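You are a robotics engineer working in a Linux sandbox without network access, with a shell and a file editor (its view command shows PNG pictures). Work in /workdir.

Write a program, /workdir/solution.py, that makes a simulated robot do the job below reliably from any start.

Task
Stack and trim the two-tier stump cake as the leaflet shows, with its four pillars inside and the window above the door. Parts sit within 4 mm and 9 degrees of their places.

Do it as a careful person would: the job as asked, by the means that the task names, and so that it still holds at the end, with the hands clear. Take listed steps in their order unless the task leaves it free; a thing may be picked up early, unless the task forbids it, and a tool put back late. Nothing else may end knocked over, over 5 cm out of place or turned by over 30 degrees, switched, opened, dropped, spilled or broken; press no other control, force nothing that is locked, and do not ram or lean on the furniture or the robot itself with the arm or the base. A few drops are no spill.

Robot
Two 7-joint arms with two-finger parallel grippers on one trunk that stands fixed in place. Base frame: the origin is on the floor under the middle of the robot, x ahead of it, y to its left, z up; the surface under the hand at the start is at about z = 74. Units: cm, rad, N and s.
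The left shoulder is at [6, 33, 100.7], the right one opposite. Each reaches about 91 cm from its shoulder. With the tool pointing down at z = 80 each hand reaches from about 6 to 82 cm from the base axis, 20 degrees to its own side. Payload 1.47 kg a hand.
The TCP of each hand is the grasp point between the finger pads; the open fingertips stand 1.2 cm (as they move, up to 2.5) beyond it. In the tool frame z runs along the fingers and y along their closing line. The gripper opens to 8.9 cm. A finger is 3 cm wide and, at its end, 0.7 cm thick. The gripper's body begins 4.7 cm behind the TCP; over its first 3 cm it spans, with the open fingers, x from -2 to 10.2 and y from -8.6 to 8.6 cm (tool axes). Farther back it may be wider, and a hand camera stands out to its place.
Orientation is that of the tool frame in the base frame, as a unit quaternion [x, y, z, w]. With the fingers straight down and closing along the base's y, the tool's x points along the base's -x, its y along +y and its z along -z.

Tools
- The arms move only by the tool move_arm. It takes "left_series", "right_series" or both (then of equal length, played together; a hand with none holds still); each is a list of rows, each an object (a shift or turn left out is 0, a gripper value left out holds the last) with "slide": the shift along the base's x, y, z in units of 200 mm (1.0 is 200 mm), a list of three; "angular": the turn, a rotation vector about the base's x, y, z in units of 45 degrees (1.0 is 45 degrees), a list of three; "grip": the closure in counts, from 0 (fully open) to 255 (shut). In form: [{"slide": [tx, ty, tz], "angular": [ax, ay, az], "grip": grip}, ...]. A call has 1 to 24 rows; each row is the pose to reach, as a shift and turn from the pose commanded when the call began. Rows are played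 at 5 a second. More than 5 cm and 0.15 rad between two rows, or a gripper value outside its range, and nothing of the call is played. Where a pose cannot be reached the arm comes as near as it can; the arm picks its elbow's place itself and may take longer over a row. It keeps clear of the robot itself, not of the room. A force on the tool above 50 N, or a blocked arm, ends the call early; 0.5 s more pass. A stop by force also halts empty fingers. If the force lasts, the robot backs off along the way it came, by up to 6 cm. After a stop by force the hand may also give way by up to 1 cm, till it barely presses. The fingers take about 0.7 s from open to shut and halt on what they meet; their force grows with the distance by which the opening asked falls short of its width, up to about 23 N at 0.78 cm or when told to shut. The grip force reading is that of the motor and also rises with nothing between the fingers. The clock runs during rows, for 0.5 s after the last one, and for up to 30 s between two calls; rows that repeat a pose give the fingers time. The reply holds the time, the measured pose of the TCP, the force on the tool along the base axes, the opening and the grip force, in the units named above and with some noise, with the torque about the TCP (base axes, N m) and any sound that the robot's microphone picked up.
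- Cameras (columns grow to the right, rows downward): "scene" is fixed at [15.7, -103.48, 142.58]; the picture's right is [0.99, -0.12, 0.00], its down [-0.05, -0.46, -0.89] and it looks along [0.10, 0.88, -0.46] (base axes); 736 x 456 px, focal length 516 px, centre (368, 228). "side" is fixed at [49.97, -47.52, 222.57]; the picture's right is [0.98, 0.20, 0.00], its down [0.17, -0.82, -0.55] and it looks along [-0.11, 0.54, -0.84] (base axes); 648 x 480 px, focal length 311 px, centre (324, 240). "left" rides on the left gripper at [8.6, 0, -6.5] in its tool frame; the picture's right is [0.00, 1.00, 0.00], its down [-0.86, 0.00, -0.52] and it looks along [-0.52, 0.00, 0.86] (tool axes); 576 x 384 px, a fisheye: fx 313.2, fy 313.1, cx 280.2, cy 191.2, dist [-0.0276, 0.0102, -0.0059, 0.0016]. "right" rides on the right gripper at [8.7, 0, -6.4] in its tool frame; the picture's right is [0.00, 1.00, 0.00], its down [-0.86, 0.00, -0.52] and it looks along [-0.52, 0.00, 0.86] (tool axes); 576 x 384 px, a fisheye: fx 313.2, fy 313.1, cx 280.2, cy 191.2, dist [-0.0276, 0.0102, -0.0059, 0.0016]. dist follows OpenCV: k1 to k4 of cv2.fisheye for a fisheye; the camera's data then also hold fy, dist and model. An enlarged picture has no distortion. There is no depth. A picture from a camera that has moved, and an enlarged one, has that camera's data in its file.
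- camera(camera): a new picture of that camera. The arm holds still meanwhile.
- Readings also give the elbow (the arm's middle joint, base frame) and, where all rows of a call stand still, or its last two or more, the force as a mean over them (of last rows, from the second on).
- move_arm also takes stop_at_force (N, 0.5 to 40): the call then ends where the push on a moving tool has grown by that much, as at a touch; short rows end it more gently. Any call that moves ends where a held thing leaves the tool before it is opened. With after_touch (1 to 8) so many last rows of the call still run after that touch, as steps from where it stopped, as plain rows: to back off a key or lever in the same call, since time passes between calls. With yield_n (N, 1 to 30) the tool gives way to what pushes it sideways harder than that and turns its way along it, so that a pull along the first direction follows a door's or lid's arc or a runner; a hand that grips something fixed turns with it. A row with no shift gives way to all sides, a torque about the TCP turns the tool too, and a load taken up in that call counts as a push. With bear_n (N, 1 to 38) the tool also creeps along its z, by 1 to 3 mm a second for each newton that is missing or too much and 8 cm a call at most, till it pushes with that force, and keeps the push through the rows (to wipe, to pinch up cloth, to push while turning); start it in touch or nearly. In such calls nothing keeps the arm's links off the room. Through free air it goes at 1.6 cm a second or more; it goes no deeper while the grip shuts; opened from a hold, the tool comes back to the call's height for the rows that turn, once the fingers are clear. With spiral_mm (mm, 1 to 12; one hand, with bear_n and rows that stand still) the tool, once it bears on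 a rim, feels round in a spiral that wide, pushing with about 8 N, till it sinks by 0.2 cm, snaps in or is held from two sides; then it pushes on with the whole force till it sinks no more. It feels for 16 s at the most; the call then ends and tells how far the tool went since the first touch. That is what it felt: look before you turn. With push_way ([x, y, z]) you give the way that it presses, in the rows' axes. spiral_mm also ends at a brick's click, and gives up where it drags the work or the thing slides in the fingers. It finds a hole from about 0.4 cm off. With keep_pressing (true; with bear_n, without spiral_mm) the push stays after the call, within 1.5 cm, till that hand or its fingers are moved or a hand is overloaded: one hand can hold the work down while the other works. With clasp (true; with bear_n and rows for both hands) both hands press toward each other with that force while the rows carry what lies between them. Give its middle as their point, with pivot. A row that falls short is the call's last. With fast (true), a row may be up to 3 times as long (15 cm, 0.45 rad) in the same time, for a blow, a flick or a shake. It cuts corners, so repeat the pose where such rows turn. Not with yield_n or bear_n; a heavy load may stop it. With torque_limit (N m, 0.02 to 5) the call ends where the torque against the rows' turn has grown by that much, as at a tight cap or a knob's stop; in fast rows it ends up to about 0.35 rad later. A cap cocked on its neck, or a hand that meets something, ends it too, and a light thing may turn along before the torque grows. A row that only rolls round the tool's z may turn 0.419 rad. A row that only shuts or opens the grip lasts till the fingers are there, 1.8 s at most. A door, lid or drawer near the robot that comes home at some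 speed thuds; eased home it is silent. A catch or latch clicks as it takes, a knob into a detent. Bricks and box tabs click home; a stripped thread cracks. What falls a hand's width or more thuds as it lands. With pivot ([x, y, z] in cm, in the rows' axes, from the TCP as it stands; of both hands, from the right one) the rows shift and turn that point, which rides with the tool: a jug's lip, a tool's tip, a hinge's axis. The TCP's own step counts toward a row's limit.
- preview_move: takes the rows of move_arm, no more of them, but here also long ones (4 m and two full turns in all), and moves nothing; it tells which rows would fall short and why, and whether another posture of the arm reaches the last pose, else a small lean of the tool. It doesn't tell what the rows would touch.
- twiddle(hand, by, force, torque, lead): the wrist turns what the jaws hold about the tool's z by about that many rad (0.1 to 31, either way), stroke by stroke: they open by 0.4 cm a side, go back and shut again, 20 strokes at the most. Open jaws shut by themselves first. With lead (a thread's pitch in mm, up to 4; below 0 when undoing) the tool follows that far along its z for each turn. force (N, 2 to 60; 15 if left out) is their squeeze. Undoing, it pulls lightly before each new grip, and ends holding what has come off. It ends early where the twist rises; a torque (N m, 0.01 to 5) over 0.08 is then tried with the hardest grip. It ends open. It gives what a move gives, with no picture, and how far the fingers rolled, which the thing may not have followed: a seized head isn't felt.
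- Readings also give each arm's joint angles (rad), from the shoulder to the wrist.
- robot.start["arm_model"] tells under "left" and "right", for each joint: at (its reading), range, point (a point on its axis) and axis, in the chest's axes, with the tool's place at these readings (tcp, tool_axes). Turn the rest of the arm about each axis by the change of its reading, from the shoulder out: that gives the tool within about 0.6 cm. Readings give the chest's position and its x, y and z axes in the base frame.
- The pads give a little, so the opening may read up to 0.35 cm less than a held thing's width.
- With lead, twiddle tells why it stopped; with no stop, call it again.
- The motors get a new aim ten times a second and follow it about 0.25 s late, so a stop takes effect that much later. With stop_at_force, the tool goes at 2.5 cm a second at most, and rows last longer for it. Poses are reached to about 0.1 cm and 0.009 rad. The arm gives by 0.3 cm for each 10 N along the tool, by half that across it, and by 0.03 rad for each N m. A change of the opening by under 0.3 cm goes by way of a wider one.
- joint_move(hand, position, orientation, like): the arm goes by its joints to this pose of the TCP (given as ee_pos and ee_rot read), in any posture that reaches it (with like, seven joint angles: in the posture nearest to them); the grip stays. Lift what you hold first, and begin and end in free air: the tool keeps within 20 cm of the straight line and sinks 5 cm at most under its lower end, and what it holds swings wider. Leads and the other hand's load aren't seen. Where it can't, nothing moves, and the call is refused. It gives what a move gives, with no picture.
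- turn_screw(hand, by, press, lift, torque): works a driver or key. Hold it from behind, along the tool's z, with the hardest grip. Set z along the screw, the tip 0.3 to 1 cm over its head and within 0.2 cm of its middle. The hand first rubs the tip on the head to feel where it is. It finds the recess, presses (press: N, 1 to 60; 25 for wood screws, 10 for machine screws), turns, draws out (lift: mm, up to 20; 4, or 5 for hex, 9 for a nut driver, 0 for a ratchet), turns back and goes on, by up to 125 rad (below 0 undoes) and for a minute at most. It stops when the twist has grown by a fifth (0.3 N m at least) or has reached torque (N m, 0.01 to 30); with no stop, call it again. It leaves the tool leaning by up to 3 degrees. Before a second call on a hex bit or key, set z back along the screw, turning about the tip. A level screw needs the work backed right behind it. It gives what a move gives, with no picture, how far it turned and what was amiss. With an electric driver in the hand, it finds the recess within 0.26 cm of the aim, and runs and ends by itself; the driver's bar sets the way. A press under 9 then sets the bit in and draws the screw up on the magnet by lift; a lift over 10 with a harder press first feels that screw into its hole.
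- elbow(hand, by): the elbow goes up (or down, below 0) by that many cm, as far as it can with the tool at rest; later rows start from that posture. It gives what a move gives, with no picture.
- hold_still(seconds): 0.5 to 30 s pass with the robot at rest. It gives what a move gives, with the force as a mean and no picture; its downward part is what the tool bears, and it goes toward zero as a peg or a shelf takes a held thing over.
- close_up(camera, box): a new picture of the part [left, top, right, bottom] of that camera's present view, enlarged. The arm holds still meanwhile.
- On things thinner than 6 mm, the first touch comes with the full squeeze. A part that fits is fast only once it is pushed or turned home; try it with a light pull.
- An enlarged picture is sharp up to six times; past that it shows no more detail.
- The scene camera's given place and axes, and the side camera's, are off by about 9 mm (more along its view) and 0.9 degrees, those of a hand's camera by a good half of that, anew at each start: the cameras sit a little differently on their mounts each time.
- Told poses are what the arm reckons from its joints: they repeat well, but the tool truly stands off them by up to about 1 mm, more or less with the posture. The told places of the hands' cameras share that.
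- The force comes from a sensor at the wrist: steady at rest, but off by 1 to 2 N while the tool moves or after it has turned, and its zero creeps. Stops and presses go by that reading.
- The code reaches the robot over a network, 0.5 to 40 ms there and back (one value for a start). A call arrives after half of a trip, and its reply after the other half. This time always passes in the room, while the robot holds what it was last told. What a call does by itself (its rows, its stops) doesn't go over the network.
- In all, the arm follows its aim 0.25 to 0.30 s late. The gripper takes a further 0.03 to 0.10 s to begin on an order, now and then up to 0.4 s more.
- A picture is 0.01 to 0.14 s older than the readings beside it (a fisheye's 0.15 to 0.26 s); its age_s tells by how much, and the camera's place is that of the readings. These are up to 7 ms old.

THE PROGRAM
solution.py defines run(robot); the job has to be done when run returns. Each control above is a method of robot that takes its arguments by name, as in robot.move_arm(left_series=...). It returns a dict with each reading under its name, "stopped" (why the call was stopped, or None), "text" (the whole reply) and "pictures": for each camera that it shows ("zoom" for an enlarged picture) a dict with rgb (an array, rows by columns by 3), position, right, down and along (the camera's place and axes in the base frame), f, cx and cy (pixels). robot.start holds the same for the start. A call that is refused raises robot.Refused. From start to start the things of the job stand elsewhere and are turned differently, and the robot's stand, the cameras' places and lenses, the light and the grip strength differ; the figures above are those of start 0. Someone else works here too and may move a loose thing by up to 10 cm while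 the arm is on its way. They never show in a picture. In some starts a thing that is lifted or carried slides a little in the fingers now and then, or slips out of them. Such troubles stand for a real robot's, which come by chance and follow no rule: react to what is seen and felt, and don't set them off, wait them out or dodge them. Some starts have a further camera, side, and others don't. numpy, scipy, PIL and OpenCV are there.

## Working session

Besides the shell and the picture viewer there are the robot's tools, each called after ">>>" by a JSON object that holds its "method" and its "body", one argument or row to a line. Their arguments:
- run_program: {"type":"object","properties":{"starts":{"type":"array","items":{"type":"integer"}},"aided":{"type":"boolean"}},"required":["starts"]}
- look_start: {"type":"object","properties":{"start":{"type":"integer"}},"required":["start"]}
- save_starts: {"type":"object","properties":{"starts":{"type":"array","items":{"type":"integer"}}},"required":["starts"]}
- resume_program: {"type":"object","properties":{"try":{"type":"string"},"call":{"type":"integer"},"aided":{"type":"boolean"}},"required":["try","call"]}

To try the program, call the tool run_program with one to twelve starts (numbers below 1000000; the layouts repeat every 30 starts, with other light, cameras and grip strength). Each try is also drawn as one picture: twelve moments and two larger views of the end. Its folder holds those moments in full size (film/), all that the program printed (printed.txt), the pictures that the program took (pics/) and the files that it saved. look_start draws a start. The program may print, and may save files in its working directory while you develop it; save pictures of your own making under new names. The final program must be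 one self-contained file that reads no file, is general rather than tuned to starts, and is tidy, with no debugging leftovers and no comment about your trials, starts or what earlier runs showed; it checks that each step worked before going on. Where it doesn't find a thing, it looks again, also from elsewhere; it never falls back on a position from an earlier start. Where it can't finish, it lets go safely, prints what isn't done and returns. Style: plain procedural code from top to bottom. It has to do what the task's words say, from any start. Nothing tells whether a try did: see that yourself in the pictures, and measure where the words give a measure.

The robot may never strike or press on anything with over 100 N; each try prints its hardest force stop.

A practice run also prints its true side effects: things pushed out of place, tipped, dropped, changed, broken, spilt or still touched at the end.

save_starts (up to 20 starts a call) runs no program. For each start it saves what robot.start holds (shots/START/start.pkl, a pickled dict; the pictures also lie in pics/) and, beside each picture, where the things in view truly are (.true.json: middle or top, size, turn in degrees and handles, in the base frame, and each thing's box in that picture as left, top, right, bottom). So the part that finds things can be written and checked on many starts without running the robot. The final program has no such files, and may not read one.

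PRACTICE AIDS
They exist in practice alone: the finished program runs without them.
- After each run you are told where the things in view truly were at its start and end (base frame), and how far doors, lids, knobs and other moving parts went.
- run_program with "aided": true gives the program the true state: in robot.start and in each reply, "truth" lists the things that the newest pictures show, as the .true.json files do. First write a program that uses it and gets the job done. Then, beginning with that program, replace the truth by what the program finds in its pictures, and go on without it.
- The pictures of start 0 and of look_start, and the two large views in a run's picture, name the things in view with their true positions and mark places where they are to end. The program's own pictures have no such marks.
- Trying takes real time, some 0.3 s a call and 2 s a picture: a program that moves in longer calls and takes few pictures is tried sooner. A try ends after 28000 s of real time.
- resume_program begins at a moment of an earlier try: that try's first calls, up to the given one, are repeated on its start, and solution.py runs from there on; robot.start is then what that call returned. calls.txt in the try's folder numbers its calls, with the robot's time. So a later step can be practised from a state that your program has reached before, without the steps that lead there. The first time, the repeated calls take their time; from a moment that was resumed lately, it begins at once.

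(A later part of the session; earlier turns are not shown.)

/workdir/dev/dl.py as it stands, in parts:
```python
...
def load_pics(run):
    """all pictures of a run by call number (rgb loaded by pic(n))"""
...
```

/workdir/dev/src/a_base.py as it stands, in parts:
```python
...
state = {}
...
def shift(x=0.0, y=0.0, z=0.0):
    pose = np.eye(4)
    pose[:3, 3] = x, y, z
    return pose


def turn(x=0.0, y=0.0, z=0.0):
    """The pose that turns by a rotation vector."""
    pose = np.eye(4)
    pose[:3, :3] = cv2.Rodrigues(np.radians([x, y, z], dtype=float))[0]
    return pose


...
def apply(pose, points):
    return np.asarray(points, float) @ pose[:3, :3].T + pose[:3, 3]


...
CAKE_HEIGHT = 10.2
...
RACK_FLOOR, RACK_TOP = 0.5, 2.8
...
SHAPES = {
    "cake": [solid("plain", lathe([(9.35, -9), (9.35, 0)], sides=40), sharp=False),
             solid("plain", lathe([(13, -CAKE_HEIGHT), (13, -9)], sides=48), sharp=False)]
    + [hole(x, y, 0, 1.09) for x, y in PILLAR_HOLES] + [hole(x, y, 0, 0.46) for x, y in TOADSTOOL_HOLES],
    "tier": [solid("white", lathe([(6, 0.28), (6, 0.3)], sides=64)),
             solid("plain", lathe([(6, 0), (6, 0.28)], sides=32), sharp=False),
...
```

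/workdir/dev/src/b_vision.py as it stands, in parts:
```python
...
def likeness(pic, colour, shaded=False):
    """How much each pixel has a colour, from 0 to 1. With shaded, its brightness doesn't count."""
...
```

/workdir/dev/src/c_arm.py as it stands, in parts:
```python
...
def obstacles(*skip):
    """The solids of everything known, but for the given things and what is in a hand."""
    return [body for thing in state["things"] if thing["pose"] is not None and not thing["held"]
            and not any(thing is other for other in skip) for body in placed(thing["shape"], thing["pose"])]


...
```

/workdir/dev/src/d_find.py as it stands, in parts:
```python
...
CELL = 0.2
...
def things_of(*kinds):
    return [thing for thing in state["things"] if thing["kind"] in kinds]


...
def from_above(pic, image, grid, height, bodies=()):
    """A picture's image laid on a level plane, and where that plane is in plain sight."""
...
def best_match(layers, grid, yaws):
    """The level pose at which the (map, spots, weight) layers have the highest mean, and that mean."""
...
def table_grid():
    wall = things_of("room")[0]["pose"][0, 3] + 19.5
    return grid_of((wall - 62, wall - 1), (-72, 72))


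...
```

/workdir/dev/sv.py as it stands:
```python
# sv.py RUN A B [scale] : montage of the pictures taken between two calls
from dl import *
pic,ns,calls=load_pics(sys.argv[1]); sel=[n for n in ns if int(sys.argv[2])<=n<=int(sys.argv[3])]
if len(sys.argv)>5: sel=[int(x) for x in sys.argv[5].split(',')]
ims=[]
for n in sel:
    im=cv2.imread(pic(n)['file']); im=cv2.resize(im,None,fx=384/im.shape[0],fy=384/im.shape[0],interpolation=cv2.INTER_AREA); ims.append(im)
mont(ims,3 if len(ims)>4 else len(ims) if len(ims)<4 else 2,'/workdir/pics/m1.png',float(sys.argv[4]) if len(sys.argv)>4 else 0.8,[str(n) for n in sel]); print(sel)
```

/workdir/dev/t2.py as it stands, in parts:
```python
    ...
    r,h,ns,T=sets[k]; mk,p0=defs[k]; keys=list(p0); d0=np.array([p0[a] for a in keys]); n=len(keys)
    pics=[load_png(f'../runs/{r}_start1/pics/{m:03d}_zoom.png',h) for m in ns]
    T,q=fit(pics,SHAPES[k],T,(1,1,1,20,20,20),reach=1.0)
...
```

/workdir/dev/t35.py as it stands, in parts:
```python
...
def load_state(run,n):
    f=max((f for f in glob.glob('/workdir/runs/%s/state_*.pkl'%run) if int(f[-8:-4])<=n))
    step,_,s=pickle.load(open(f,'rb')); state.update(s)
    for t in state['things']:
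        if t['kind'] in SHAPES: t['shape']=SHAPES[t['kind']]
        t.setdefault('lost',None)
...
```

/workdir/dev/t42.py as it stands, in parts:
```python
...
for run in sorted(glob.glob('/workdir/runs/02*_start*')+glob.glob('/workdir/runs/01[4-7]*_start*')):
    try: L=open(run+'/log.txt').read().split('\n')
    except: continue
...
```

View /workdir/pics/m1.png

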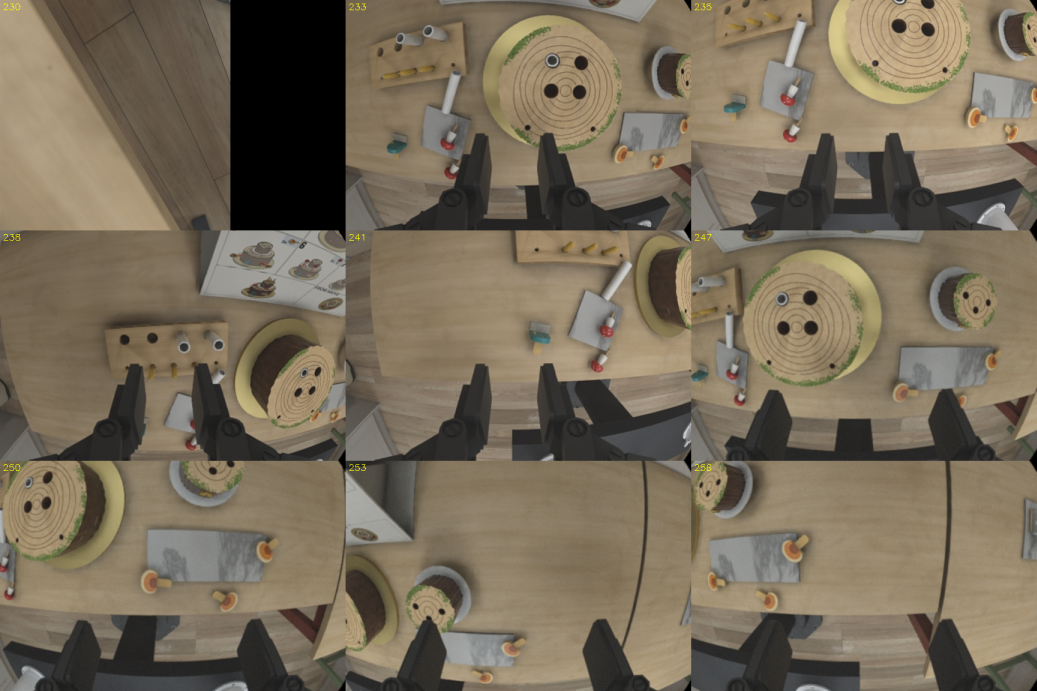

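```bash
cd /workdir/dev; python3 sv.py 021_start63 87 121 0.6; cat dl.py | head -60; cat src/b_vision.py
```

```text
[89, 92, 95, 98, 104, 106, 109, 112, 118, 121]
"""offline helpers: loads the src pieces into this namespace"""
import glob,json,pickle,os,sys,time
_d=os.path.dirname(os.path.abspath(__file__))
for _f in sorted(glob.glob(_d+'/src/*.py')): exec(compile(open(_f).read(),_f,'exec'))
from mont import mont
np.set_printoptions(precision=3,suppress=True,linewidth=160)
def reset():
    state.update({'bias':{h:np.zeros(7) for h in HANDS},'mount':{h:np.eye(4) for h in HANDS},'table':74.0,'table tint':{},'fisheye':{}})
def load_start(n):
    reset(); s=pickle.load(open(f'/workdir/shots/{n}/start.pkl','rb')); out={}
    state['readings']=dict(s); state['arm']={h:read_arm(s,h) for h in HANDS}
    for h in HANDS:
        out[h]=read_picture(h,s['pictures'][h]); state['table tint'][h]=table_tint(out[h])
    return s,out
def load_png(f,hand,opening=8.88):
    d=json.load(open(f[:-4]+'.json')); d['rgb']=cv2.imread(f)[...,::-1]
    p=read_picture(hand,d,np.eye(4),opening); return read_picture(hand,d,p['told']@inv(LENS),opening)
def draw(pic,shape,pose,others=(),im=None,reach=0.12):
    im=np.ascontiguousarray(pic['rgb'][...,::-1].clip(0,255).astype(np.uint8)) if im is None else im
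    e=find_edges(pic,shape,pose,list(others),reach)
    if e:
        w=apply(pose,e['points'])
        for u,r,k in zip(project(pic,w),misfit(e,w),e['worth']):
            cv2.circle(im,tuple(np.round(u*4).astype(int)),6 if pic['dist'] is None else 2,(0,255,0) if abs(r)<.07 and k>.12 else (255,0,255),-1,cv2.LINE_AA,2)
    return im

def load_fits(run):
    """recorded fit inputs of a run, with their pictures"""
    run=sorted(glob.glob('/workdir/runs/%s*'%run))[0]
    calls,start=pickle.load(open(run+'/calls.pkl','rb'))
    files=dict(zip([k+1 for k,c in enumerate(calls) if c[0] in('camera','close_up') and not isinstance(c[2],tuple)],sorted((f for f in glob.glob(run+'/pics/*.png') if '/000_' not in f),key=lambda f:int(os.path.basename(f).split('_')[0]))))
    fits=pickle.load(open(run+('/fits.pkl' if os.path.exists(run+'/fits.pkl') else '/replay/fits.pkl'),'rb'))
    for f in fits:
        for p in f['pics']: p['file']=files.get(p['n'])
    return fits
def wake(f):
    state['table tint']=f['tint']
    for p in f['pics']:
        p['rgb']=cv2.GaussianBlur(np.asarray(cv2.imread(p['file'])[...,::-1],np.float32),(0,0),0.6 if p['dist'] is not None else 1.0)
    f['shape']=SHAPES[f['kind']] if isinstance(f['kind'],str) else f['kind']
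    return f
def six(D): return np.r_[D[:3,3].round(2),turn_of(D).round(1)]

def load_pics(run):
    """all pictures of a run by call number (rgb loaded by pic(n))"""
    run=sorted(glob.glob('/workdir/runs/%s*'%run))[0]
    calls,start=pickle.load(open(run+'/calls.pkl','rb'))
    files=dict(zip([k+1 for k,c in enumerate(calls) if c[0] in('camera','close_up') and not isinstance(c[2],tuple)],sorted((f for f in glob.glob(run+'/pics/*.png') if '/000_' not in f),key=lambda f:int(os.path.basename(f).split('_')[0]))))
    d=pickle.load(open(run+('/pics.pkl' if os.path.exists(run+'/pics.pkl') else '/replay/pics.pkl'),'rb'))
    state.update({'table tint':d['tint'],'mount':d['mount'],'offset':d.get('offset'),'bias':d.get('bias',{h:np.zeros(7) for h in HANDS}),'table':d['table']})
    P={p['n']:p for p in d['pics'] if p['n']}
    def pic(n):
        p=P[n]; p['file']=files[n]
        if 'rgb' not in p: p['rgb']=cv2.GaussianBlur(np.asarray(cv2.imread(p['file'])[...,::-1],np.float32),(0,0),0.6 if p['dist'] is not None else 1.0)
        t=calls[n-1][2].get('truth'); p['truth']=t['things'] if isinstance(t,dict) else t
        return p
    return pic,sorted(P),calls
def wire(p,shape,pose,others=(),gamma=0.7):
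    im=cv2.imread(p['file']); im=(255*(im/im.max())**gamma).astype(np.uint8)
    return draw(p,shape,pose,others,im)


# ---------------------------------------------------------------- pictures

# Ranges of log red/green, log green/blue (both against the table's) and log brightness.
COLOURS = {
    "red": ((0.37, 2.0), (-0.50, 0.02), (-2.5, 2.0)),
    "orange": ((0.16, 0.50), (-0.28, 0.50), (-0.9, 2.0)),
    "rust": ((0.11, 0.50), (-0.52, -0.28), (-1.0, 2.0)),
    "teal": ((-1.50, -0.20), (-0.50, -0.02), (-2.5, 2.0)),
    "yellow": ((-0.03, 0.17), (0.24, 1.20), (-1.0, 2.0)),
    "wafer": ((0.0, 0.13), (0.09, 0.28), (-0.7, 0.5)),
    "moss": ((-0.50, -0.12), (0.08, 0.90), (-1.5, 2.0)),
    "white": ((-0.22, -0.04), (-0.38, -0.10), (-0.65, 2.0)),
}
# Sheen washes these out along slanted tracks: their second range is of green/blue less so much of red/green.
SLANTS = {"orange": 1.4, "rust": 1.4}


def project(pic, points):
    x, y, z = np.moveaxis((np.asarray(points, float) - pic["pose"][:3, 3]) @ pic["pose"][:3, :3], -1, 0)
    if pic["dist"] is None:
        gain = 1 / np.maximum(z, 1e-3)
    else:
        radius = np.hypot(x, y) + 1e-9
        angle = np.arctan2(radius, z)
        gain = angle * np.polyval(pic["dist"], angle ** 2) / radius
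    return np.stack([x * gain, y * gain], -1) * pic["f"] + pic["centre"]


def rays_of(pic, pixels):
    flat = (np.asarray(pixels, float) - pic["centre"]) / pic["f"]
    radius = norm(flat, axis=-1, keepdims=True) + 1e-9
    angle = np.arctan(radius)
    if pic["dist"] is not None:
        for _ in range(6):
            angle = radius / np.polyval(pic["dist"], angle ** 2)
    return np.concatenate([flat / radius * np.sin(angle), np.cos(angle)], -1) @ pic["pose"][:3, :3].T


def sample(image, pixels, outside=0.0):
    pixels = np.clip(pixels, -1e4, 1e4).astype(np.float32)
    return cv2.remap(image, pixels[..., 0], pixels[..., 1], cv2.INTER_LINEAR,
                     borderMode=cv2.BORDER_CONSTANT, borderValue=(outside,) * 3)


def within(pic, pixels, border=2):
    return ((pixels > border) & (pixels < np.array(pic["rgb"].shape[1::-1]) - 1 - border)).all(-1)


def tints(rgb):
    red, green, blue = np.moveaxis(np.log(rgb + 8), -1, 0)
    bright = np.log(rgb.mean(-1) + 8)
    return np.stack([red - green, green - blue, bright - np.percentile(bright, 65)], -1).astype(np.float32)


def likeness(pic, colour, shaded=False):
    """How much each pixel has a colour, from 0 to 1. With shaded, its brightness doesn't count."""
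    if (colour, shaded) not in pic:
        tint = tints(pic["rgb"]) - state["table tint"][pic["hand"]]
        tint[..., 1] -= SLANTS.get(colour, 0) * tint[..., 0]
        low, high = np.array(COLOURS[colour]).T
        inside = np.minimum(tint - low, high - tint) / (0.06, 0.08, 0.3) + 0.5
        pic[colour, shaded] = inside.clip(0, 1)[..., :2 if shaded else 3].prod(-1).astype(np.float32)
    return pic[colour, shaded]


def read_picture(hand, raw):
    """A camera's new picture with its calibrated pose and the hand's own fingers as they stand."""
    told, tool, joints = np.eye(4), tool_of(hand), joints_of(hand)
    told[:3] = np.array([raw["right"], raw["down"], raw["along"], raw["position"]], float).T
    told[:3, :3] = Rotation.from_matrix(told[:3, :3]).as_matrix()
    fisheye = raw.get("dist") is not None and np.any(raw["dist"])
    return dict(hand=hand, told=told, joints=joints, pose=drift(hand, joints, state["bias"][hand]) @ told @ state["mount"][hand],
                rgb=cv2.GaussianBlur(np.asarray(raw["rgb"], np.float32), (0, 0), 0.6 if fisheye else 1.0),
                f=np.array([raw["f"], raw.get("fy", raw["f"]) if fisheye else raw["f"]]),
                centre=np.array([raw["cx"], raw["cy"]]) - 0.5,
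                dist=np.r_[raw["dist"][::-1], 1.0] if fisheye else None,
                fingers=[body for pose in finger_poses(opening_of(hand)) for body in placed(FINGER, tool @ pose)]
                + placed(PALM[:1], tool))


def table_tint(pic):
    """The commonest tint of the surface in front of a hand camera."""
    xs, ys = np.meshgrid(np.arange(0, 28, 0.5), np.arange(-30, 30, 0.5))
    pixels = project(pic, np.stack([xs + pic["pose"][0, 3], ys + pic["pose"][1, 3], xs * 0 + state["table"]], -1))
    seen = sample(tints(pic["rgb"]), pixels)[within(pic, pixels)]
    seen = seen[seen[:, 2] > -0.5, :2]
    tint = np.median(seen[seen[:, 1] > np.percentile(seen[:, 1], 30)], axis=0)
    for width in (0.08, 0.05, 0.04):
        tint = np.median(seen[norm(seen - tint, axis=1) < width], axis=0)
    return np.r_[tint, 0.0]


# ---------------------------------------------------------------- fitting a shape to pictures

def outline(pic, shape, pose, others):
    """Points on the visible outlines of a shape, their outward normals in the picture, their solids."""
    scale = pic["f"][0] / norm(apply(pose, shape[0]["middle"]) - pic["pose"][:3, 3])
    points, normals, owners = [], [], []
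    for index, piece in enumerate(shape):
        if piece["sharp"]:
            flat = project(pic, apply(pose, piece["corners"]))
            ring = cv2.convexHull(flat.astype(np.float32), returnPoints=False)[:, 0]
            sides = flat[np.roll(ring, -1)] - flat[ring]
            lengths = norm(sides, axis=1) + 1e-9
            at = np.linspace(0, lengths.sum(), int(np.clip(lengths.sum() / scale / 0.16, 12, 200)), endpoint=False)
            side = np.searchsorted(np.cumsum(lengths), at, side="right")
            rest = ((np.cumsum(lengths)[side] - at) / lengths[side])[:, None]
            points.append(piece["corners"][ring[side]] * rest + piece["corners"][np.roll(ring, -1)[side]] * (1 - rest))
            normals.append(sides[side, ::-1] * (1, -1) / lengths[side, None])
            owners.append(np.full(len(at), index))
    points, normals, owners = np.vstack(points), np.vstack(normals), np.concatenate(owners)
    pixels, eye = project(pic, apply(pose, points)), pic["pose"][:3, 3]
    bodies = placed(shape, pose) + others + pic["fingers"]
    inner = cast(bodies, eye, rays_of(pic, pixels - normals * 0.04 * scale))[0]
    outer, outer_far = cast(bodies, eye, rays_of(pic, pixels + normals * 0.1 * scale))
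    hidden = (outer >= len(shape)) & (outer_far < norm(apply(pose, points) - eye, axis=1) - 0.5)
    keep = (inner == owners) & (outer != owners) & ~hidden & within(pic, pixels, 4)
    return points[keep], normals[keep], owners[keep], scale


def find_edges(pic, shape, pose, others, reach):
    """For each outline point, the picture's best edge within reach along its normal, and its strength."""
    points, normals, owners, scale = outline(pic, shape, pose, others)
    if not len(points):
        return None
    pixels = project(pic, apply(pose, points))
    blur = max(1.0, reach * scale / 14)
    gap, span = round(2.5 * blur), max(reach * scale, 2.0)
    steps = np.arange(-math.ceil(span) - gap, math.ceil(span) + gap + 1)
    lines = pixels[:, None] + normals[:, None] * steps[:, None]
    beside = normals[:, None, ::-1] * (1, -1) * max(1.0, 0.04 * scale)
    rgb = sum(sample(pic["rgb"], lines + k * beside) for k in (-1, 0, 1)) / 3
    rise = ndimage.gaussian_filter1d(rgb, blur, axis=1, order=1, mode="nearest")
    slope = norm(rise, axis=2)
    contrast = slope * (blur + 1) * 2.5 / (rgb.mean(2) + 25) * within(pic, lines, gap)
    worth = contrast / (contrast + 0.15)
    for index in np.unique(owners):
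        mine, colour = owners == index, shape[index]["colour"]
        if colour == "dark":
            worth[mine] *= np.where(rise[mine].sum(2) > 0, 1, 0.1)
        elif colour in COLOURS:
            like = ndimage.gaussian_filter1d(sample(likeness(pic, colour, True), lines[mine]), blur, axis=1)
            worth[mine] *= (0.25 + 0.75 * np.roll(like, gap, 1)) * (1 - 0.6 * np.roll(like, -gap, 1))
    worth *= (slope >= np.roll(slope, 1, 1)) & (slope >= np.roll(slope, -1, 1)) & (abs(steps) <= span)
    best = (worth * np.exp(-0.7 * (steps / span) ** 2)).argmax(1).clip(1, len(steps) - 2)
    before, peak, after = (slope[np.arange(len(best)), best + k] for k in (-1, 0, 1))
    where = steps[best] + (0.5 * (before - after) / np.minimum(before - 2 * peak + after, -1e-6)).clip(-0.5, 0.5)
    return dict(pic=pic, points=points, normals=normals / scale, found=pixels + normals * where[:, None],
                worth=worth[np.arange(len(best)), best])


def misfit(edges, world):
    return ((project(edges["pic"], world) - edges["found"]) * edges["normals"]).sum(1)


def fit(pics, shape, pose, sigma, others=(), reach=0.6, axes=None):
    """Moves a pose till the shape's outline lies on the pictures' edges.

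    sigma tells how far the pose may be off along and about the given axes (else its own).
    Returns the pose and the share of the visible outline that has an edge.
    """
    axes = pose if axes is None else axes
    start, six, stiff = inv(axes) @ pose, np.zeros(6), 1 / np.array(sigma, float) ** 2
    reaches = [max(0.12, reach * 0.68 ** k) for k in range(math.ceil(math.log(reach / 0.12) / 0.385) + 2)]
    for reach in reaches:
        seen = [edges for pic in pics if (edges := find_edges(pic, shape, pose, list(others), reach))]
        if not seen:
            return pose, 0.0
        trust = min(1, 30 / sum(len(edges["points"]) for edges in seen)) / (0.02 + 0.15 * reach) ** 2
        for _ in range(4):
            normal, push = np.diag(stiff), -stiff * six
            for edges in seen:
                world = apply(pose, edges["points"])
                error = misfit(edges, world)
                slope = np.stack([misfit(edges, world + 0.01 * axis) - error for axis in axes[:3, :3].T], 1) / 0.01
                rows = np.hstack([slope, np.radians(np.cross(apply(inv(axes), world) - six[:3], slope))])
                weight = trust * edges["worth"] / (1 + (error / (0.3 * reach)) ** 2)
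                normal += rows.T @ (rows * weight[:, None])
                push -= rows.T @ (error * weight)
            step = np.linalg.solve(normal, push)
            six = np.r_[six[:3] + step[:3], turn_of(turn(*step[3:]) @ turn(*six[3:]))]
            pose = axes @ motion(six) @ start
    good = np.concatenate([(abs(misfit(e, apply(pose, e["points"]))) < 0.07) * np.minimum(1, e["worth"] / 0.25)
                           for e in seen])
    return pose, good.sum() / max(len(good), 20)


def best_fit(pics, shape, pose, sigma, others, axes, starts):
    """Fits from the given pose and, if that is poor, from some (shift, turn) starts around it."""
    best, handicap = fit(pics, shape, pose, sigma, others, 0.6, axes), 0.08
    for start in starts if best[1] < 0.85 else ():
        other = fit(pics, shape, axes @ motion(start) @ inv(axes) @ pose, sigma, others, 0.6, axes)
        if other[1] > best[1] + handicap:
            best, handicap = other, 0.0
    return best


def colour_match(pics, shape, pose, others=(), around=None):
    """Overlap, from 0 to 1, of the pixels that have the shape's colours and those that should."""
    corners = apply(pose, np.vstack([piece["corners"] for piece in shape]))
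    both = either = 1e-6
    for pic in pics:
        flat = project(pic, corners if around is None else around)
        xs, ys = np.meshgrid(*[np.linspace(low, high, 36) for low, high in zip(flat.min(0), flat.max(0))])
        pixels = np.stack([xs, ys], -1).reshape(1, -1, 2)
        first = cast(placed(shape, pose) + list(others) + pic["fingers"], pic["pose"][:3, 3], rays_of(pic, pixels[0]))[0]
        shown = (first < len(shape)) & within(pic, pixels[0])
        for colour in {piece["colour"] for piece in shape} & set(COLOURS):
            like = sample(likeness(pic, colour), pixels)[0] * shown
            should = np.isin(first, [i for i, piece in enumerate(shape) if piece["colour"] == colour]) & shown
            both += like[should].sum()
            either += should.sum() + (0 if colour == "white" else like[~should].sum())
    return both / either if either > 10 else 0.0
```

View /workdir/pics/m1.png

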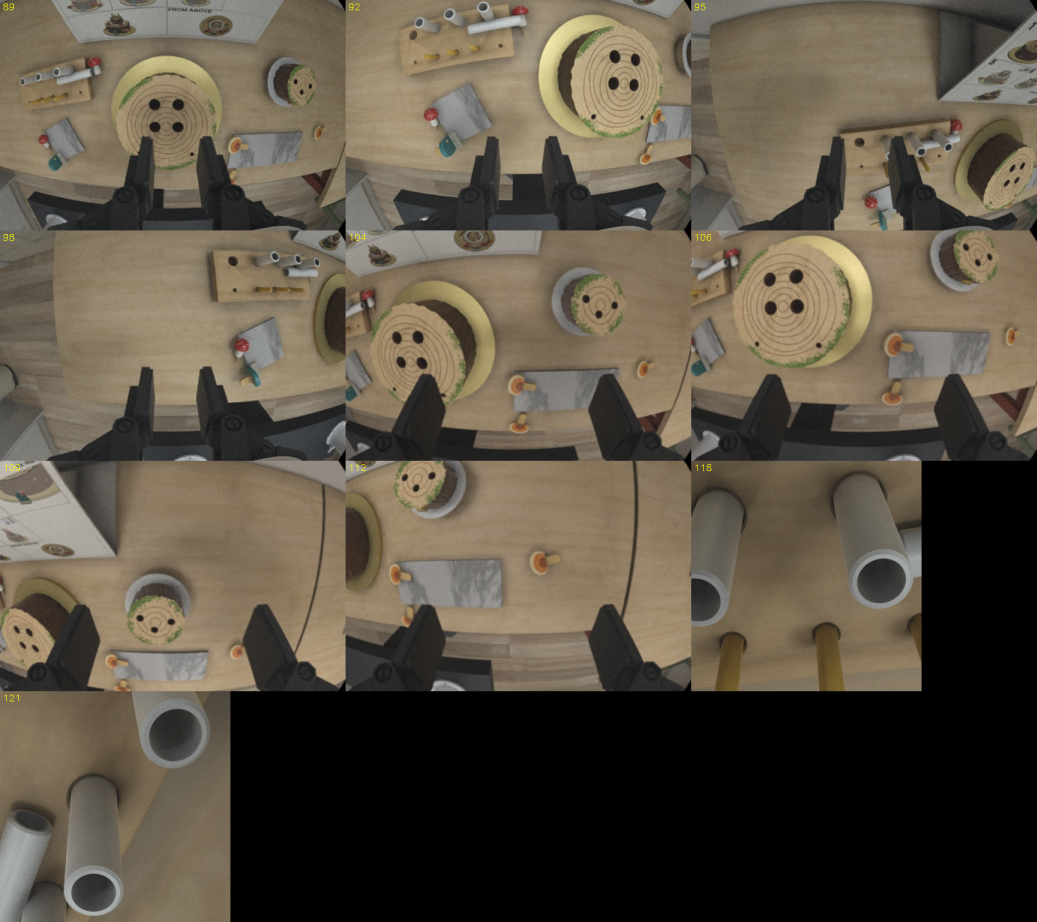

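```bash
cd /workdir/dev; cat t35.py; grep -H "INJECTED drop \(pillar\|candle\|tier\)" ../runs/*/log.txt | sed 's#../runs/##; s#/log.txt##' | cut -c1-100; cat src/a_base.py | sed -n 95,220p
```

```text
from dl import *
def load_state(run,n):
    f=max((f for f in glob.glob('/workdir/runs/%s/state_*.pkl'%run) if int(f[-8:-4])<=n))
    step,_,s=pickle.load(open(f,'rb')); state.update(s)
    for t in state['things']:
        if t['kind'] in SHAPES: t['shape']=SHAPES[t['kind']]
        t.setdefault('lost',None)
def ps(T): return '%s h%.0f t%.0f'%(T[:3,3].round(1),heading_of(T),tilt_of(T))
def show(th,goal):
    t0=time.time(); p=plan_for(th,goal)
    print(th['kind'],ps(th['pose']),'%.0fs'%(time.time()-t0),None if p is None else (p['hand'],p['grip']['family'],round(p['cost'],1),p['final'],ps(th['pose']@p['grip']['tool']),ps(p['target']@p['grip']['tool'])))
    return p
if __name__=='__main__':
  for r,pose in ((5,shift(59.4,24.3,74)),(6,shift(57.4,7.05,75.2)),(7,shift(66.46,17.77,74.85)@turn(z=9.9-180)@turn(y=90)),(3,shift(60.62,28.21,77.68)@turn(z=-78.6)@turn(y=90))):
    run='016_start%d'%r
    load_state(run,110); pic,ns,calls=load_pics(run)
    pics=[pic(n) for n in ns if 110<n<=136 and pic(n)['dist'] is not None][:6]
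    rack=things_of('rack')[0]
    P=[t for t in things_of('pillar') if not t['done']]; th=P[0]; old=th['pose']; th['base']=None; th['pose']=None
    print(r,[(ps(p),round(s,2)) for p,s in find_standing('pillar',pics,table_grid())])
    th['pose']=pose
    show(th,things_of('cake')[0]['pose']@shift(*PILLAR_HOLES[1],-9))
    for t in things_of('pillar','candle'):
        if not t['done']: t['pose']=None
    print([(ps(p),round(s,2)) for k in RACK_PLACES for p,s in find_standing(k,pics,table_grid())])
  load_state('016_start3',558)
  th=[t for t in things_of('fungus') if not t['done']][0]
  show(th,things_of('cake')[0]['pose']@FUNGUS_SLOTS[2])
  th['pose']=shift(43.29,41.15,74.59)@turn(z=7)
  show(th,things_of('cake')[0]['pose']@FUNGUS_SLOTS[2])
016_start3: 110   184       INJECTED drop pillar [62.66, 18.56, 87.5] h-119.4 t0.5
016_start5: 105   163       INJECTED drop pillar [59.06, 23.93, 90.48] h-100.1 t2.7
016_start6: 106   176       INJECTED drop pillar [57.59, 7.19, 90.75] h-109.3 t2.1
016_start7: 106   163       INJECTED drop pillar [57.0, 17.98, 90.59] h-123.6 t2.7
017_start5: 105   162       INJECTED drop pillar [56.51, 21.0, 91.74] h-138.9 t3.4
017_start5: 239   374       INJECTED drop pillar [55.41, 17.93, 89.27] h-129.5 t3.4
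017_start5:1112  1939       INJECTED drop candle [53.87, 18.56, 93.14] h-134.3 t3.7
017_start5:1186  2049       INJECTED drop candle [57.36, 32.79, 88.33] h-95.8 t1.8
017_start5:1307  2249       INJECTED drop candle [53.78, 25.58, 93.68] h-48.7 t89.0
017_start7: 114   176       INJECTED drop pillar [54.06, 11.53, 91.98] h-90.7 t3.7
017_start7: 869  1167       INJECTED drop pillar [52.02, 6.42, 92.83] h-49.8 t6.3
017_start7:1645  2360       INJECTED drop candle [57.88, 26.67, 89.05] h-158.7 t0.5
017_start7:1724  2484       INJECTED drop candle [55.51, 19.08, 91.36] h-169.0 t2.8
017_start7:1798  2598       INJECTED drop candle [56.54, 13.85, 93.51] h-126.1 t2.5
017_start8: 108   169       INJECTED drop pillar [60.95, 15.18, 92.13] h-12.4 t3.2
017_start8: 890  1414       INJECTED drop candle [65.5, 24.12, 90.94] h-102.1 t2.4
017_start9: 106   168       INJECTED drop pillar [65.05, 29.65, 90.42] h-94.8 t2.3
017_start9: 210   351       INJECTED drop pillar [63.28, 25.6, 86.17] h-51.3 t2.2
017_start9: 917  1784       INJECTED drop candle [59.49, 43.72, 87.16] h-88.2 t0.2
017_start9: 995  1903       INJECTED drop candle [63.57, 20.37, 93.89] h-89.4 t3.6
017_start9:1073  2028       INJECTED drop candle [62.33, 31.03, 86.57] h-63.1 t1.8
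021_start35:  82   120       INJECTED drop pillar [63.98, 38.65, 88.1] h-106.2 t0.9
021_start35: 813  1361       INJECTED drop candle [59.58, 19.87, 93.73] h-114.5 t3.7
021_start35: 898  1484       INJECTED drop candle [58.43, 33.02, 88.09] h-93.6 t3.1
021_start36: 160   261       INJECTED drop pillar [60.18, 1.64, 90.55] h-106.4 t8.1
021_start36: 248   418       INJECTED drop pillar [56.05, 4.84, 95.2] h-113.4 t2.9
021_start36: 513   889       INJECTED drop tier [61.24, -23.69, 86.41] h-88.1 t0.3
021_start37:  82   120       INJECTED drop pillar [60.89, 36.38, 87.06] h-96.4 t0.6
021_start37: 211   340       INJECTED drop pillar [55.39, 9.43, 92.77] h-118.8 t3.3
021_start37: 615  1014       INJECTED drop candle [55.55, 28.55, 87.16] h-110.7 t1.7
021_start38:  82   119       INJECTED drop pillar [64.31, 23.41, 90.66] h-96.0 t2.6
021_start38: 158   256       INJECTED drop pillar [65.39, 25.22, 89.43] h-71.8 t1.7
021_start39: 107   163       INJECTED drop pillar [63.5, 28.71, 90.13] h-93.4 t2.6
021_start47:  85   116       INJECTED drop pillar [63.88, 28.72, 88.86] h-109.0 t1.4
021_start47: 264   428       INJECTED drop pillar [61.53, 17.24, 85.45] h-96.1 t2.1
021_start48:  83   123       INJECTED drop pillar [62.13, 29.52, 88.92] h-102.9 t1.5
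021_start48: 177   302       INJECTED drop pillar [61.4, 23.93, 88.43] h-99.6 t1.0
021_start48:1130  1884       INJECTED drop candle [57.86, 24.73, 83.56] h-76.0 t1.0
021_start49: 107   159       INJECTED drop pillar [71.92, 31.25, 88.4] h-92.5 t0.8
021_start49: 731  1272       INJECTED drop candle [64.38, 12.47, 95.14] h-61.9 t4.8
021_start49: 889  1529       INJECTED drop candle [66.96, 19.2, 88.26] h-51.8 t8.7
021_start49:1049  1773       INJECTED drop candle [63.54, 11.72, 96.53] h68.0 t10.7
021_start60:  82   130       INJECTED drop pillar [58.49, 10.8, 92.69] h-111.1 t3.5
021_start60: 796  1380       INJECTED drop candle [60.33, 15.38, 93.71] h-136.1 t2.6
021_start60: 882  1512       INJECTED drop candle [63.27, 17.52, 88.24] h-141.9 t1.0
021_start63:  81   120       INJECTED drop pillar [61.24, 14.94, 88.64] h-42.2 t7.2

def hole(x, y, z, radius):
    return solid("dark", lathe([(radius, z), (radius, z + 0.005)], x, y))


def moved(piece, change):
    return solid(piece["colour"], apply(change, piece["corners"]), sharp=piece["sharp"])


def placed(shape, pose):
    return [(pose, piece) for piece in shape]


def cast(bodies, eye, rays):
    """For each ray, the index of the first of the placed solids that it meets, and how far away."""
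    first, far = np.full(len(rays), -1), np.full(len(rays), np.inf)
    for index, (pose, piece) in enumerate(bodies):
        origin = (eye - pose[:3, 3]) @ pose[:3, :3]
        to_middle = piece["middle"] - origin
        along = rays @ (pose[:3, :3] @ to_middle)
        near = np.flatnonzero(along ** 2 > to_middle @ to_middle - piece["size"] ** 2)
        if len(near):
            normals, offsets = piece["planes"][:, :3], piece["planes"][:, 3]
            slope = rays[near] @ (pose[:3, :3] @ normals.T) + 1e-12
            meet = -(normals @ origin + offsets) / slope
            enter = np.where(slope < 0, meet, -np.inf).max(1)
            hit = (enter > 0) & (enter < far[near]) & (enter < np.where(slope > 0, meet, np.inf).min(1))
            first[near[hit]], far[near[hit]] = index, enter[hit]
    return first, far


def clearance(points, bodies, radii=0.0, enough=4.0):
    """The least distance, up to enough, between some points or balls and the placed solids."""
    least = enough
    radii = np.broadcast_to(radii, len(points))
    low, high = (points - radii[:, None]).min(0), (points + radii[:, None]).max(0)
    for pose, piece in bodies:
        middle = pose[:3, :3] @ piece["middle"] + pose[:3, 3]
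        if norm(middle - np.clip(middle, low, high)) > piece["size"] + least:
            continue
        near = ((points - middle) ** 2).sum(1) < (piece["size"] + max(least, 0) + radii) ** 2
        if near.any():
            local = (points[near] - pose[:3, 3]) @ pose[:3, :3]
            outside = (local @ piece["planes"][:, :3].T + piece["planes"][:, 3]).max(1)
            least = min(least, (outside - radii[near]).min())
    return least


def skin(piece, spacing):
    """Points spread over the surface of a solid."""
    found = [piece["corners"]]
    for a, b, c in piece["corners"][ConvexHull(piece["corners"]).simplices]:
        n = math.ceil(2 * max(norm(a - b), norm(b - c), norm(c - a)) / spacing)
        found.append([a + (b - a) * i / n + (c - a) * j / n for i in range(n + 1) for j in range(n + 1 - i)])
    found = np.vstack(found)
    first = np.unique(np.floor(found / spacing), axis=0, return_index=True)[1]
    return found[np.union1d(first, np.arange(len(piece["corners"])))]


# ---------------------------------------------------------------- shapes of the things

CAKE_HEIGHT = 10.2
PILLAR_HOLES = [(-2.103, 4.208), (2.103, 4.208), (-2.103, 0.0), (2.103, 0.0)]
TOADSTOOL_HOLES = [(-5.205, -5.413), (5.011, -5.611)]
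CAKE_HOLES = [(x, y, 0) for x, y in PILLAR_HOLES + TOADSTOOL_HOLES]
CANDLE_HOLES = [(0.0, -1.4), (-2.4, 0.4), (2.4, 0.4)]
DOOR_SLOT = shift(0, -9.3, -6.2)
FUNGUS_SLOTS = [turn(z=angle) @ shift(0, -radius, height)
                for angle, radius, height in ((68.0, 9.35, -6.06), (45.5, 9.3, -3.33), (-45.5, 9.22, -3.87))]
TIER_SEAT = shift(0, 2.104, 0.15)
TIER_HEIGHT = 6.3
RACK_PLACES = {"pillar": [(x, 2.8) for x in (-7.8, -2.6, 2.6, 7.8)], "candle": [(x, -2.8) for x in (-3.0, 1.0, 5.0)]}
RACK_FLOOR, RACK_TOP = 0.5, 2.8

TAB = [solid("plain", box((-0.78, 0.78), (0, 2.32), zs), box((-0.48, 0.48), (2.78,), zs), sharp=sharp)
       for zs, sharp in (((0.21, 0.23), True), ((-0.21, 0.21), False), ((-0.23, -0.21), True))]
SHAPES = {
    "cake": [solid("plain", lathe([(9.35, -9), (9.35, 0)], sides=40), sharp=False),
             solid("plain", lathe([(13, -CAKE_HEIGHT), (13, -9)], sides=48), sharp=False)]
    + [hole(x, y, 0, 1.09) for x, y in PILLAR_HOLES] + [hole(x, y, 0, 0.46) for x, y in TOADSTOOL_HOLES],
    "tier": [solid("white", lathe([(6, 0.28), (6, 0.3)], sides=64)),
             solid("plain", lathe([(6, 0), (6, 0.28)], sides=32), sharp=False),
             solid("plain", lathe([(4.47, 0.3), (4.47, TIER_HEIGHT)], sides=32), sharp=False)]
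    + [hole(x, y, TIER_HEIGHT, 0.625) for x, y in CANDLE_HOLES],
    "pillar": [solid("white", lathe([(0.8, 0), (0.9, 0.1), (0.9, 9.05), (0.8, 9.15)])),
               hole(0, 0, 9.15, 0.68), hole(0, 0, -0.005, 0.68)],
    "candle": [solid("yellow", lathe([(0.33, 0), (0.45, 0.3), (0.45, 7.0), (0.25, 7.5)], sides=16)),
               solid("plain", lathe([(0.07, 7.5), (0.07, 8.25)], sides=6))],
    "door": [solid("teal", arch(((0, 0.06), (-0.06, 0), (-0.94, 0), (-1, 0.06)))),
             solid("plain", box((-1.95, 1.95), (-2.72, -1.06), (-2.7, -2.07)))] + TAB,
    "fungus": [solid("orange", shelf(1.9, 1.43, -1.01, ((0.61, 0), (0.74, 0)))),
               solid("rust", shelf(1.06, 0.8, -0.56, ((0.74, 0), (0.88, 0)))),
               solid("plain", shelf(2.38, 1.79, -1.27, ((-0.55, 0.05), (-0.5, 0), (0.48, 0), (0.61, 0.13))))] + TAB,
    "toadstool": [solid("red", lathe([(1.38, 2.19), (1.61, 2.44), (1.58, 2.89), (1.39, 3.39), (0.89, 3.79), (0.1, 3.93)])),
                  solid("white", lathe([(0.81, 0), (0.86, 0.5), (0.62, 2.19)], sides=16)),
                  solid("plain", lathe([(0.06, -2.13), (0.28, -1.71), (0.28, 0)], sides=12))],
    "rack": [solid("plain", box((-11.5, 11.5), (-5, 5), (0, RACK_TOP)))],
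    "ring": [solid("plain", lathe([(4.3, 0), (4.3, 4)]), sharp=False)],
    "room": [solid("table", box((-60, 20), (-150, 150), (-5, 0))),
             solid("wall", box((19.5, 25), (-150, 150), (0, 100))),
             solid("wall", box((0, 20), (-21.5, 21.5), (0,)), box((18.3, 20), (-21.5, 21.5), (27,)))],
}
SHAPES["upturned"] = [solid("wafer", TAB[2]["corners"] - (0, 0, 0.01))] + SHAPES["fungus"][:-1]

FULL_OPEN = 8.88
FINGER = [solid("hand", box((-1.55, 1.55), (0, 0.85), (0,)), box((-1.55, 1.55), (0, 1.55), (-1.6, -4.1))),
          solid("hand", box((-1.45, 1.45), (0, 1.9), (-4.1,)), box((-1.45, 1.45), (0, 4.4), (-8.3, -9.5)))]
PALM = [solid("hand", box((-2.3, 2.3), (-5, 5), (-4.7,)), box((-3.8, 3.8), (-5.2, 5.2), (-9, -16))),
        solid("hand", box((7.2, 11), (-1.6, 1.6), (-10, -6.3)), box((3, 8), (-1.6, 1.6), (-13,))),
        solid("hand", box((-5.8, -3), (-1.7, 1.7), (-12.2, -7.8)))]
FINGER_SKIN = np.vstack([skin(FINGER[0], 0.6), skin(FINGER[1], 1.3)])
PALM_SKIN = np.vstack([skin(piece, 1.6) for piece in PALM])
LENS = np.array([[0, -0.8562, -0.5167, 8.65], [1, 0, 0, 0], [0, -0.5167, 0.8562, -6.45], [0, 0, 0, 1]])


def fingertip(opening):
    """How far the fingertips stand beyond the TCP: they swing on links."""
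    return math.sqrt(5.5 ** 2 - (3.5465 - (FULL_OPEN - opening) / 2) ** 2) - 3.004


def finger_poses(opening):
    return [turn(z=side) @ shift(0, opening / 2, fingertip(opening)) for side in (0, 180)]


def hand_skin(opening):
    return np.vstack([PALM_SKIN] + [apply(pose, FINGER_SKIN) for pose in finger_poses(opening)])
```

```bash
cd /workdir/dev; cat > t41.py <<'EOF'
from t35 import *
import re
def find_lying(kind, pics, grid):
    """The (pose, score) of places where a narrow bar of a pillar's or a candle's colour lies."""
    shape, bodies, found = SHAPES[kind], obstacles(), []
    radius, _, length = shape[0]["corners"].max(0)
    disc = cv2.getStructuringElement(cv2.MORPH_ELLIPSE, (2 * round(radius / CELL) + 7,) * 2)
    for height in state["table"] + radius + np.array([0, 1, 2, RACK_TOP, CAKE_HEIGHT]):
        layers = []
        for pic in pics:
            blue, seen = from_above(pic, np.log(pic["rgb"][..., 2] + 12), grid, height, bodies)
            ridge = cv2.morphologyEx(blue, cv2.MORPH_TOPHAT if kind == "pillar" else cv2.MORPH_BLACKHAT, disc)
            layers.append(((ridge / 0.4).clip(0, 1) * from_above(pic, likeness(pic, shape[0]["colour"]), grid, height)[0], seen))
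        bars = sum(image * seen for image, seen in layers) / np.maximum(sum(seen * 1.0 for _, seen in layers), 2)
        for _ in range(2):
            along = [(x, y) for x in np.linspace(-0.45, 0.45, 9) * length for y in (-radius / 2, radius / 2)]
            pose, score = best_match([(bars, along, 1.5), (bars, [(-0.7 * length, 0), (0.7 * length, 0)], -0.5)], grid, range(0, 180, 6))
            bars[norm(grid - pose[:3, 3], axis=2) < length / 2] = 0
            found.append((shift(z=height) @ pose @ turn(y=90) @ shift(z=-length / 2), score))
    return found
def cases():
    for f in sorted(glob.glob('/workdir/runs/0[12]*/log.txt')):
        L=open(f).read().split('\n'); run=f.split('/')[3]
        for i,l in enumerate(L):
            m=re.search(r'INJECTED drop (pillar|candle)',l)
            if m:
                k=next((x for x in L[i:] if 'take_stock' in x),None)
                if k: yield run,int(l.split()[0]),int(k.split()[0]),m.group(1)
def setup(run,n,n1,kind):
    load_state(run,n); pic,ns,calls=load_pics(run); pics=[]
    for k in ns:
        if k>n1:
            if pic(k)['dist'] is None or k>n1+30: break
            pics.append(pic(k))
    T={}
    for p in pics:
        for t in p['truth'] or []:
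            if kind in t['name']: T[t['name']]=t
    lost=None
    for t in things_of(kind):
        if t['done']: continue
        c=None if t['pose'] is None else apply(t['pose'],t['shape'][0]['middle'])
        if c is None or not t['base'] or min(norm(c-x['centre']) for x in T.values())>1.2: t['pose']=None; t['base']=None; lost=t
    known=[apply(t['pose'],t['shape'][0]['middle']) for t in things_of(kind) if t['pose'] is not None]
    loose=[x for x in T.values() if all(norm(c-x['centre'])>1.5 for c in known)]
    return pics,lost,loose
if __name__=='__main__':
  for run,n,n1,kind in list(cases())[int(sys.argv[1])::2]:
    try: pics,lost,loose=setup(run,n,n1,kind)
    except Exception as e: print(run,n,'ERR',e); continue
    t0=time.time(); F=sorted(find_lying(kind,pics,table_grid()),key=lambda e:-e[1])
    G=[]
    for p,s in F:
        c=apply(p,SHAPES[kind][0]['middle'])
        if all(norm((c-d)[:2])>3 for d,_ in G): G.append((c,s))
    print(run,n,kind,len(pics),'true',[(np.round(x['centre'],1).tolist(),round(x['tilt'])) for x in loose],'|',' '.join('%s %.2f'%(c.round(1),s) for c,s in G[:3]),'%.0fs'%(time.time()-t0),flush=True)
EOF
export OMP_NUM_THREADS=1; (python3 t41.py 0 > /tmp/a0 2>&1 &  python3 t41.py 1 > /tmp/a1 2>&1; wait); sort /tmp/a0 /tmp/a1 | sed 's/  */ /g; s/_start/_/'
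```

```text
016_3 110 pillar 6 true [([59.9, 19.5, 75.4], 0)] | [61.4 23.8 77.7] 1.44 [ 70. -20.6 75.9] 0.81 [70.6 6.4 75.9] 0.77 3s
016_5 105 pillar 6 true [] | [70. 6.2 75.9] 0.93 [70.6 -1. 74.9] 0.72 [70.4 30. 75.9] 0.70 3s
016_6 106 pillar 6 true [([63.3, 23.9, 75.4], 0)] | [ 74.9 -16. 76.9] 0.71 [75.1 3.2 75.9] 0.70 [75.7 9.4 74.9] 0.66 3s
016_7 106 pillar 6 true [([57.7, 31.2, 75.4], 0)] | [62. 17.2 75.9] 1.37 [68.2 13.2 75.9] 0.85 [60.4 23.6 85.1] 0.61 3s
017_5 105 pillar 6 true [] | [73.2 11.8 85.1] 0.93 [70. 5. 75.9] 0.92 [70.6 -1.4 74.9] 0.72 2s
017_5 1112 candle 6 true [] | [52.8 -1.8 74.4] 0.50 [51.2 16. 84.6] 0.48 [57.4 36.4 77.2] 0.47 2s
017_5 1186 candle 6 true [] | [51. 30.8 74.4] 0.82 [52.4 -1.6 74.4] 0.61 [56.4 34.4 77.2] 0.38 3s
017_5 1307 candle 6 true [] | [52.4 32.4 74.4] 0.88 [55.6 -1.4 74.4] 0.71 [62.6 -6.8 84.6] 0.33 3s
017_5 239 pillar 6 true [([55.6, 18.0, 88.8], 0), ([60.3, 38.2, 75.4], 0)] | [70.4 3.4 77.7] 0.96 [73.6 10.4 85.1] 0.65 [44.2 36.4 76.9] 0.64 2s
017_7 114 pillar 6 true [([57.7, 31.2, 75.4], 0)] | [68.2 13. 75.9] 0.84 [68.8 5.2 74.9] 0.68 [ 69.4 -12.6 75.9] 0.62 2s
017_7 1645 candle 6 true [] | [52.2 -8.8 74.4] 0.75 [58.8 -6.6 74.4] 0.62 [59.2 27.8 77.2] 0.56 3s
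017_7 1724 candle 6 true [] | [52. -8.8 74.4] 0.48 [56. 17.4 77.2] 0.43 [52.8 23. 84.6] 0.38 3s
017_7 1798 candle 6 true [([56.7, 13.6, 78.9], 0)] | [51.8 -8.8 74.4] 0.74 [56. -8.8 75.4] 0.60 [58.8 -6.6 74.4] 0.54 3s
017_7 869 pillar 6 true [([54.4, 8.9, 85.1], 91), ([57.7, 31.2, 75.4], 0)] | [50.2 7.4 85.1] 1.39 [56. 10.6 85.1] 0.64 [68.6 12.4 75.9] 0.64 2s
017_8 108 pillar 6 true [([64.9, 34.2, 75.4], 0)] | [47. 19.6 74.9] 1.38 [46.6 25.6 74.9] 0.99 [74.8 14. 75.9] 0.88 3s
017_8 890 candle 6 true [] | [67. 21.4 77.2] 0.64 [61.8 -6.4 75.4] 0.63 [66.6 -5.2 76.4] 0.51 3s
017_9 106 pillar 6 true [([61.2, 42.8, 75.4], 0)] | [76.5 -2.6 74.9] 0.77 [74.9 3. 77.7] 0.70 [72.1 17.6 85.1] 0.67 3s
017_9 1073 candle 6 true [([62.4, 29.4, 76.2], 59)] | [63.1 -2.8 75.4] 0.74 [62.7 28.2 74.4] 0.55 [69.1 -7.4 84.6] 0.37 3s
017_9 210 pillar 6 true [([63.4, 25.4, 78.6], 0), ([61.2, 42.8, 75.4], 0)] | [76.1 1.2 77.7] 0.91 [ 55.5 -71.4 85.1] 0.59 [76.1 -2.2 74.9] 0.54 3s
017_9 917 candle 6 true [] | [58.3 39.6 84.6] 0.74 [59.1 43. 77.2] 0.58 [66.5 -0.2 74.4] 0.46 3s
017_9 995 candle 6 true [] | [65.7 23.8 74.4] 0.72 [60.7 -2.4 74.4] 0.58 [59.1 34.8 84.6] 0.42 3s
021_35 813 candle 8 true [] | [57.2 35.6 77.3] 0.55 [56.6 -0.6 74.5] 0.53 [57.8 32.4 84.7] 0.47 4s
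021_35 82 pillar 7 true [] | [62.2 35.4 85.1] 0.80 [70.4 24.8 74.9] 0.71 [70.2 4.6 75.9] 0.69 3s
021_35 898 candle 8 true [] | [58. 33. 77.3] 0.43 [55.8 -0.8 74.5] 0.38 [57. 36.6 76.5] 0.34 3s
021_36 160 pillar 8 true [([60.0, 1.4, 88.8], 0), ([63.3, 23.9, 75.4], 0)] | [75.4 3.4 77.8] 0.80 [ 74.4 -17.8 76. ] 0.77 [ 71.6 -15.6 85.2] 0.61 3s
021_36 248 pillar 8 true [([63.3, 23.9, 75.4], 0)] | [ 77.2 -10.4 85.2] 0.75 [74.8 3.4 76. ] 0.73 [ 74.4 -16.4 76. ] 0.70 3s
021_37 211 pillar 8 true [([55.6, 9.4, 88.8], 0), ([57.7, 31.2, 75.4], 0)] | [ 68.3 -13.8 76.9] 0.61 [68.5 12.2 75.9] 0.60 [ 56.5 -15.8 85.1] 0.51 3s
021_37 615 candle 8 true [] | [51.3 -8.8 74.5] 0.81 [58.9 -6.6 74.5] 0.63 [55.5 31. 77.3] 0.53 3s
021_37 82 pillar 8 true [([57.7, 31.2, 75.4], 0)] | [68.5 13. 74.9] 0.82 [72.3 -2.2 85.1] 0.81 [75.1 20. 85.1] 0.78 4s
021_38 158 pillar 8 true [([64.9, 34.2, 75.4], 0)] | [57.2 25.4 76.9] 1.10 [73.8 -3.4 77.7] 0.85 [47.6 24.8 74.9] 0.78 4s
021_38 82 pillar 8 true [([64.9, 34.2, 75.4], 0)] | [ 78.4 -14.8 85.1] 0.82 [46.8 25. 74.9] 0.82 [75. 17.8 75.9] 0.73 4s
021_39 107 pillar 7 true [([61.2, 42.8, 75.4], 0)] | [80.6 20.6 85.1] 0.76 [76. 22.2 74.9] 0.69 [ 91.6 -28.2 85.1] 0.65 3s
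021_47 264 pillar 8 true [([61.6, 17.3, 78.6], 0), ([61.6, 32.5, 75.4], 0)] | [ 55.7 -33. 75.9] 1.10 [ 60.3 -33.8 76.9] 0.94 [ 51.7 -36.2 76.9] 0.93 4s
021_47 85 pillar 8 true [([61.6, 32.5, 75.4], 0)] | [61.5 22.6 77.7] 1.48 [ 59.1 -33.2 75.9] 1.08 [ 54.1 -33.8 74.9] 1.07 4s
021_48 1130 candle 8 true [([57.9, 24.7, 80.5], 0)] | [57.7 24.8 77.2] 0.41 [57.1 29.4 77.2] 0.19 [53.7 -6.8 74.4] 0.15 3s
021_48 177 pillar 8 true [([59.1, 32.9, 75.4], 0)] | [60.9 16. 76.8] 1.28 [70.1 -6.6 77.6] 0.78 [60.7 22.2 85. ] 0.75 3s
021_48 83 pillar 7 true [([59.1, 32.9, 75.4], 0)] | [62.7 15.4 75.8] 1.40 [73.9 -1. 85. ] 0.79 [70.1 12.4 74.8] 0.78 3s
021_49 1049 candle 7 true [([59.6, 20.8, 74.4], 90)] | [59.6 20.6 74.4] 0.85 [65.8 -6.4 74.4] 0.41 [65.4 19. 76.4] 0.28 3s
021_49 107 pillar 8 true [([71.3, 35.4, 75.4], 0)] | [79. 15.6 77.7] 1.02 [79.6 -4.8 75.9] 0.91 [81. 3.8 85.1] 0.71 3s
021_49 731 candle 8 true [] | [60.2 12.6 84.6] 1.07 [63.2 -6.8 74.4] 0.69 [70.4 36. 77.2] 0.57 3s
021_49 889 candle 8 true [([67.1, 19.9, 77.7], 0)] | [60.6 12.6 84.6] 1.10 [65.8 -6.4 74.4] 0.67 [67.2 19.6 77.2] 0.52 3s
021_60 796 candle 8 true [] | [59. -7.6 74.4] 0.81 [62.4 15. 75.4] 0.58 [51.8 -8. 74.4] 0.50 3s
021_60 82 pillar 8 true [([66.8, 31.8, 75.4], 0)] | [53.4 9. 85.1] 1.35 [75. 15.4 75.9] 0.88 [ 75.8 -10.4 74.9] 0.73 3s
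021_60 882 candle 8 true [([63.3, 17.5, 77.7], 0)] | [61.4 15.8 75.4] 0.72 [63.2 18.4 76.4] 0.71 [59. -7.6 74.4] 0.54 3s
021_63 81 pillar 8 true [([59.9, 19.4, 75.4], 0)] | [61.8 10.4 77.7] 1.36 [ 73.8 -16.4 85.1] 0.85 [77. 7.4 85.1] 0.77 4s
```

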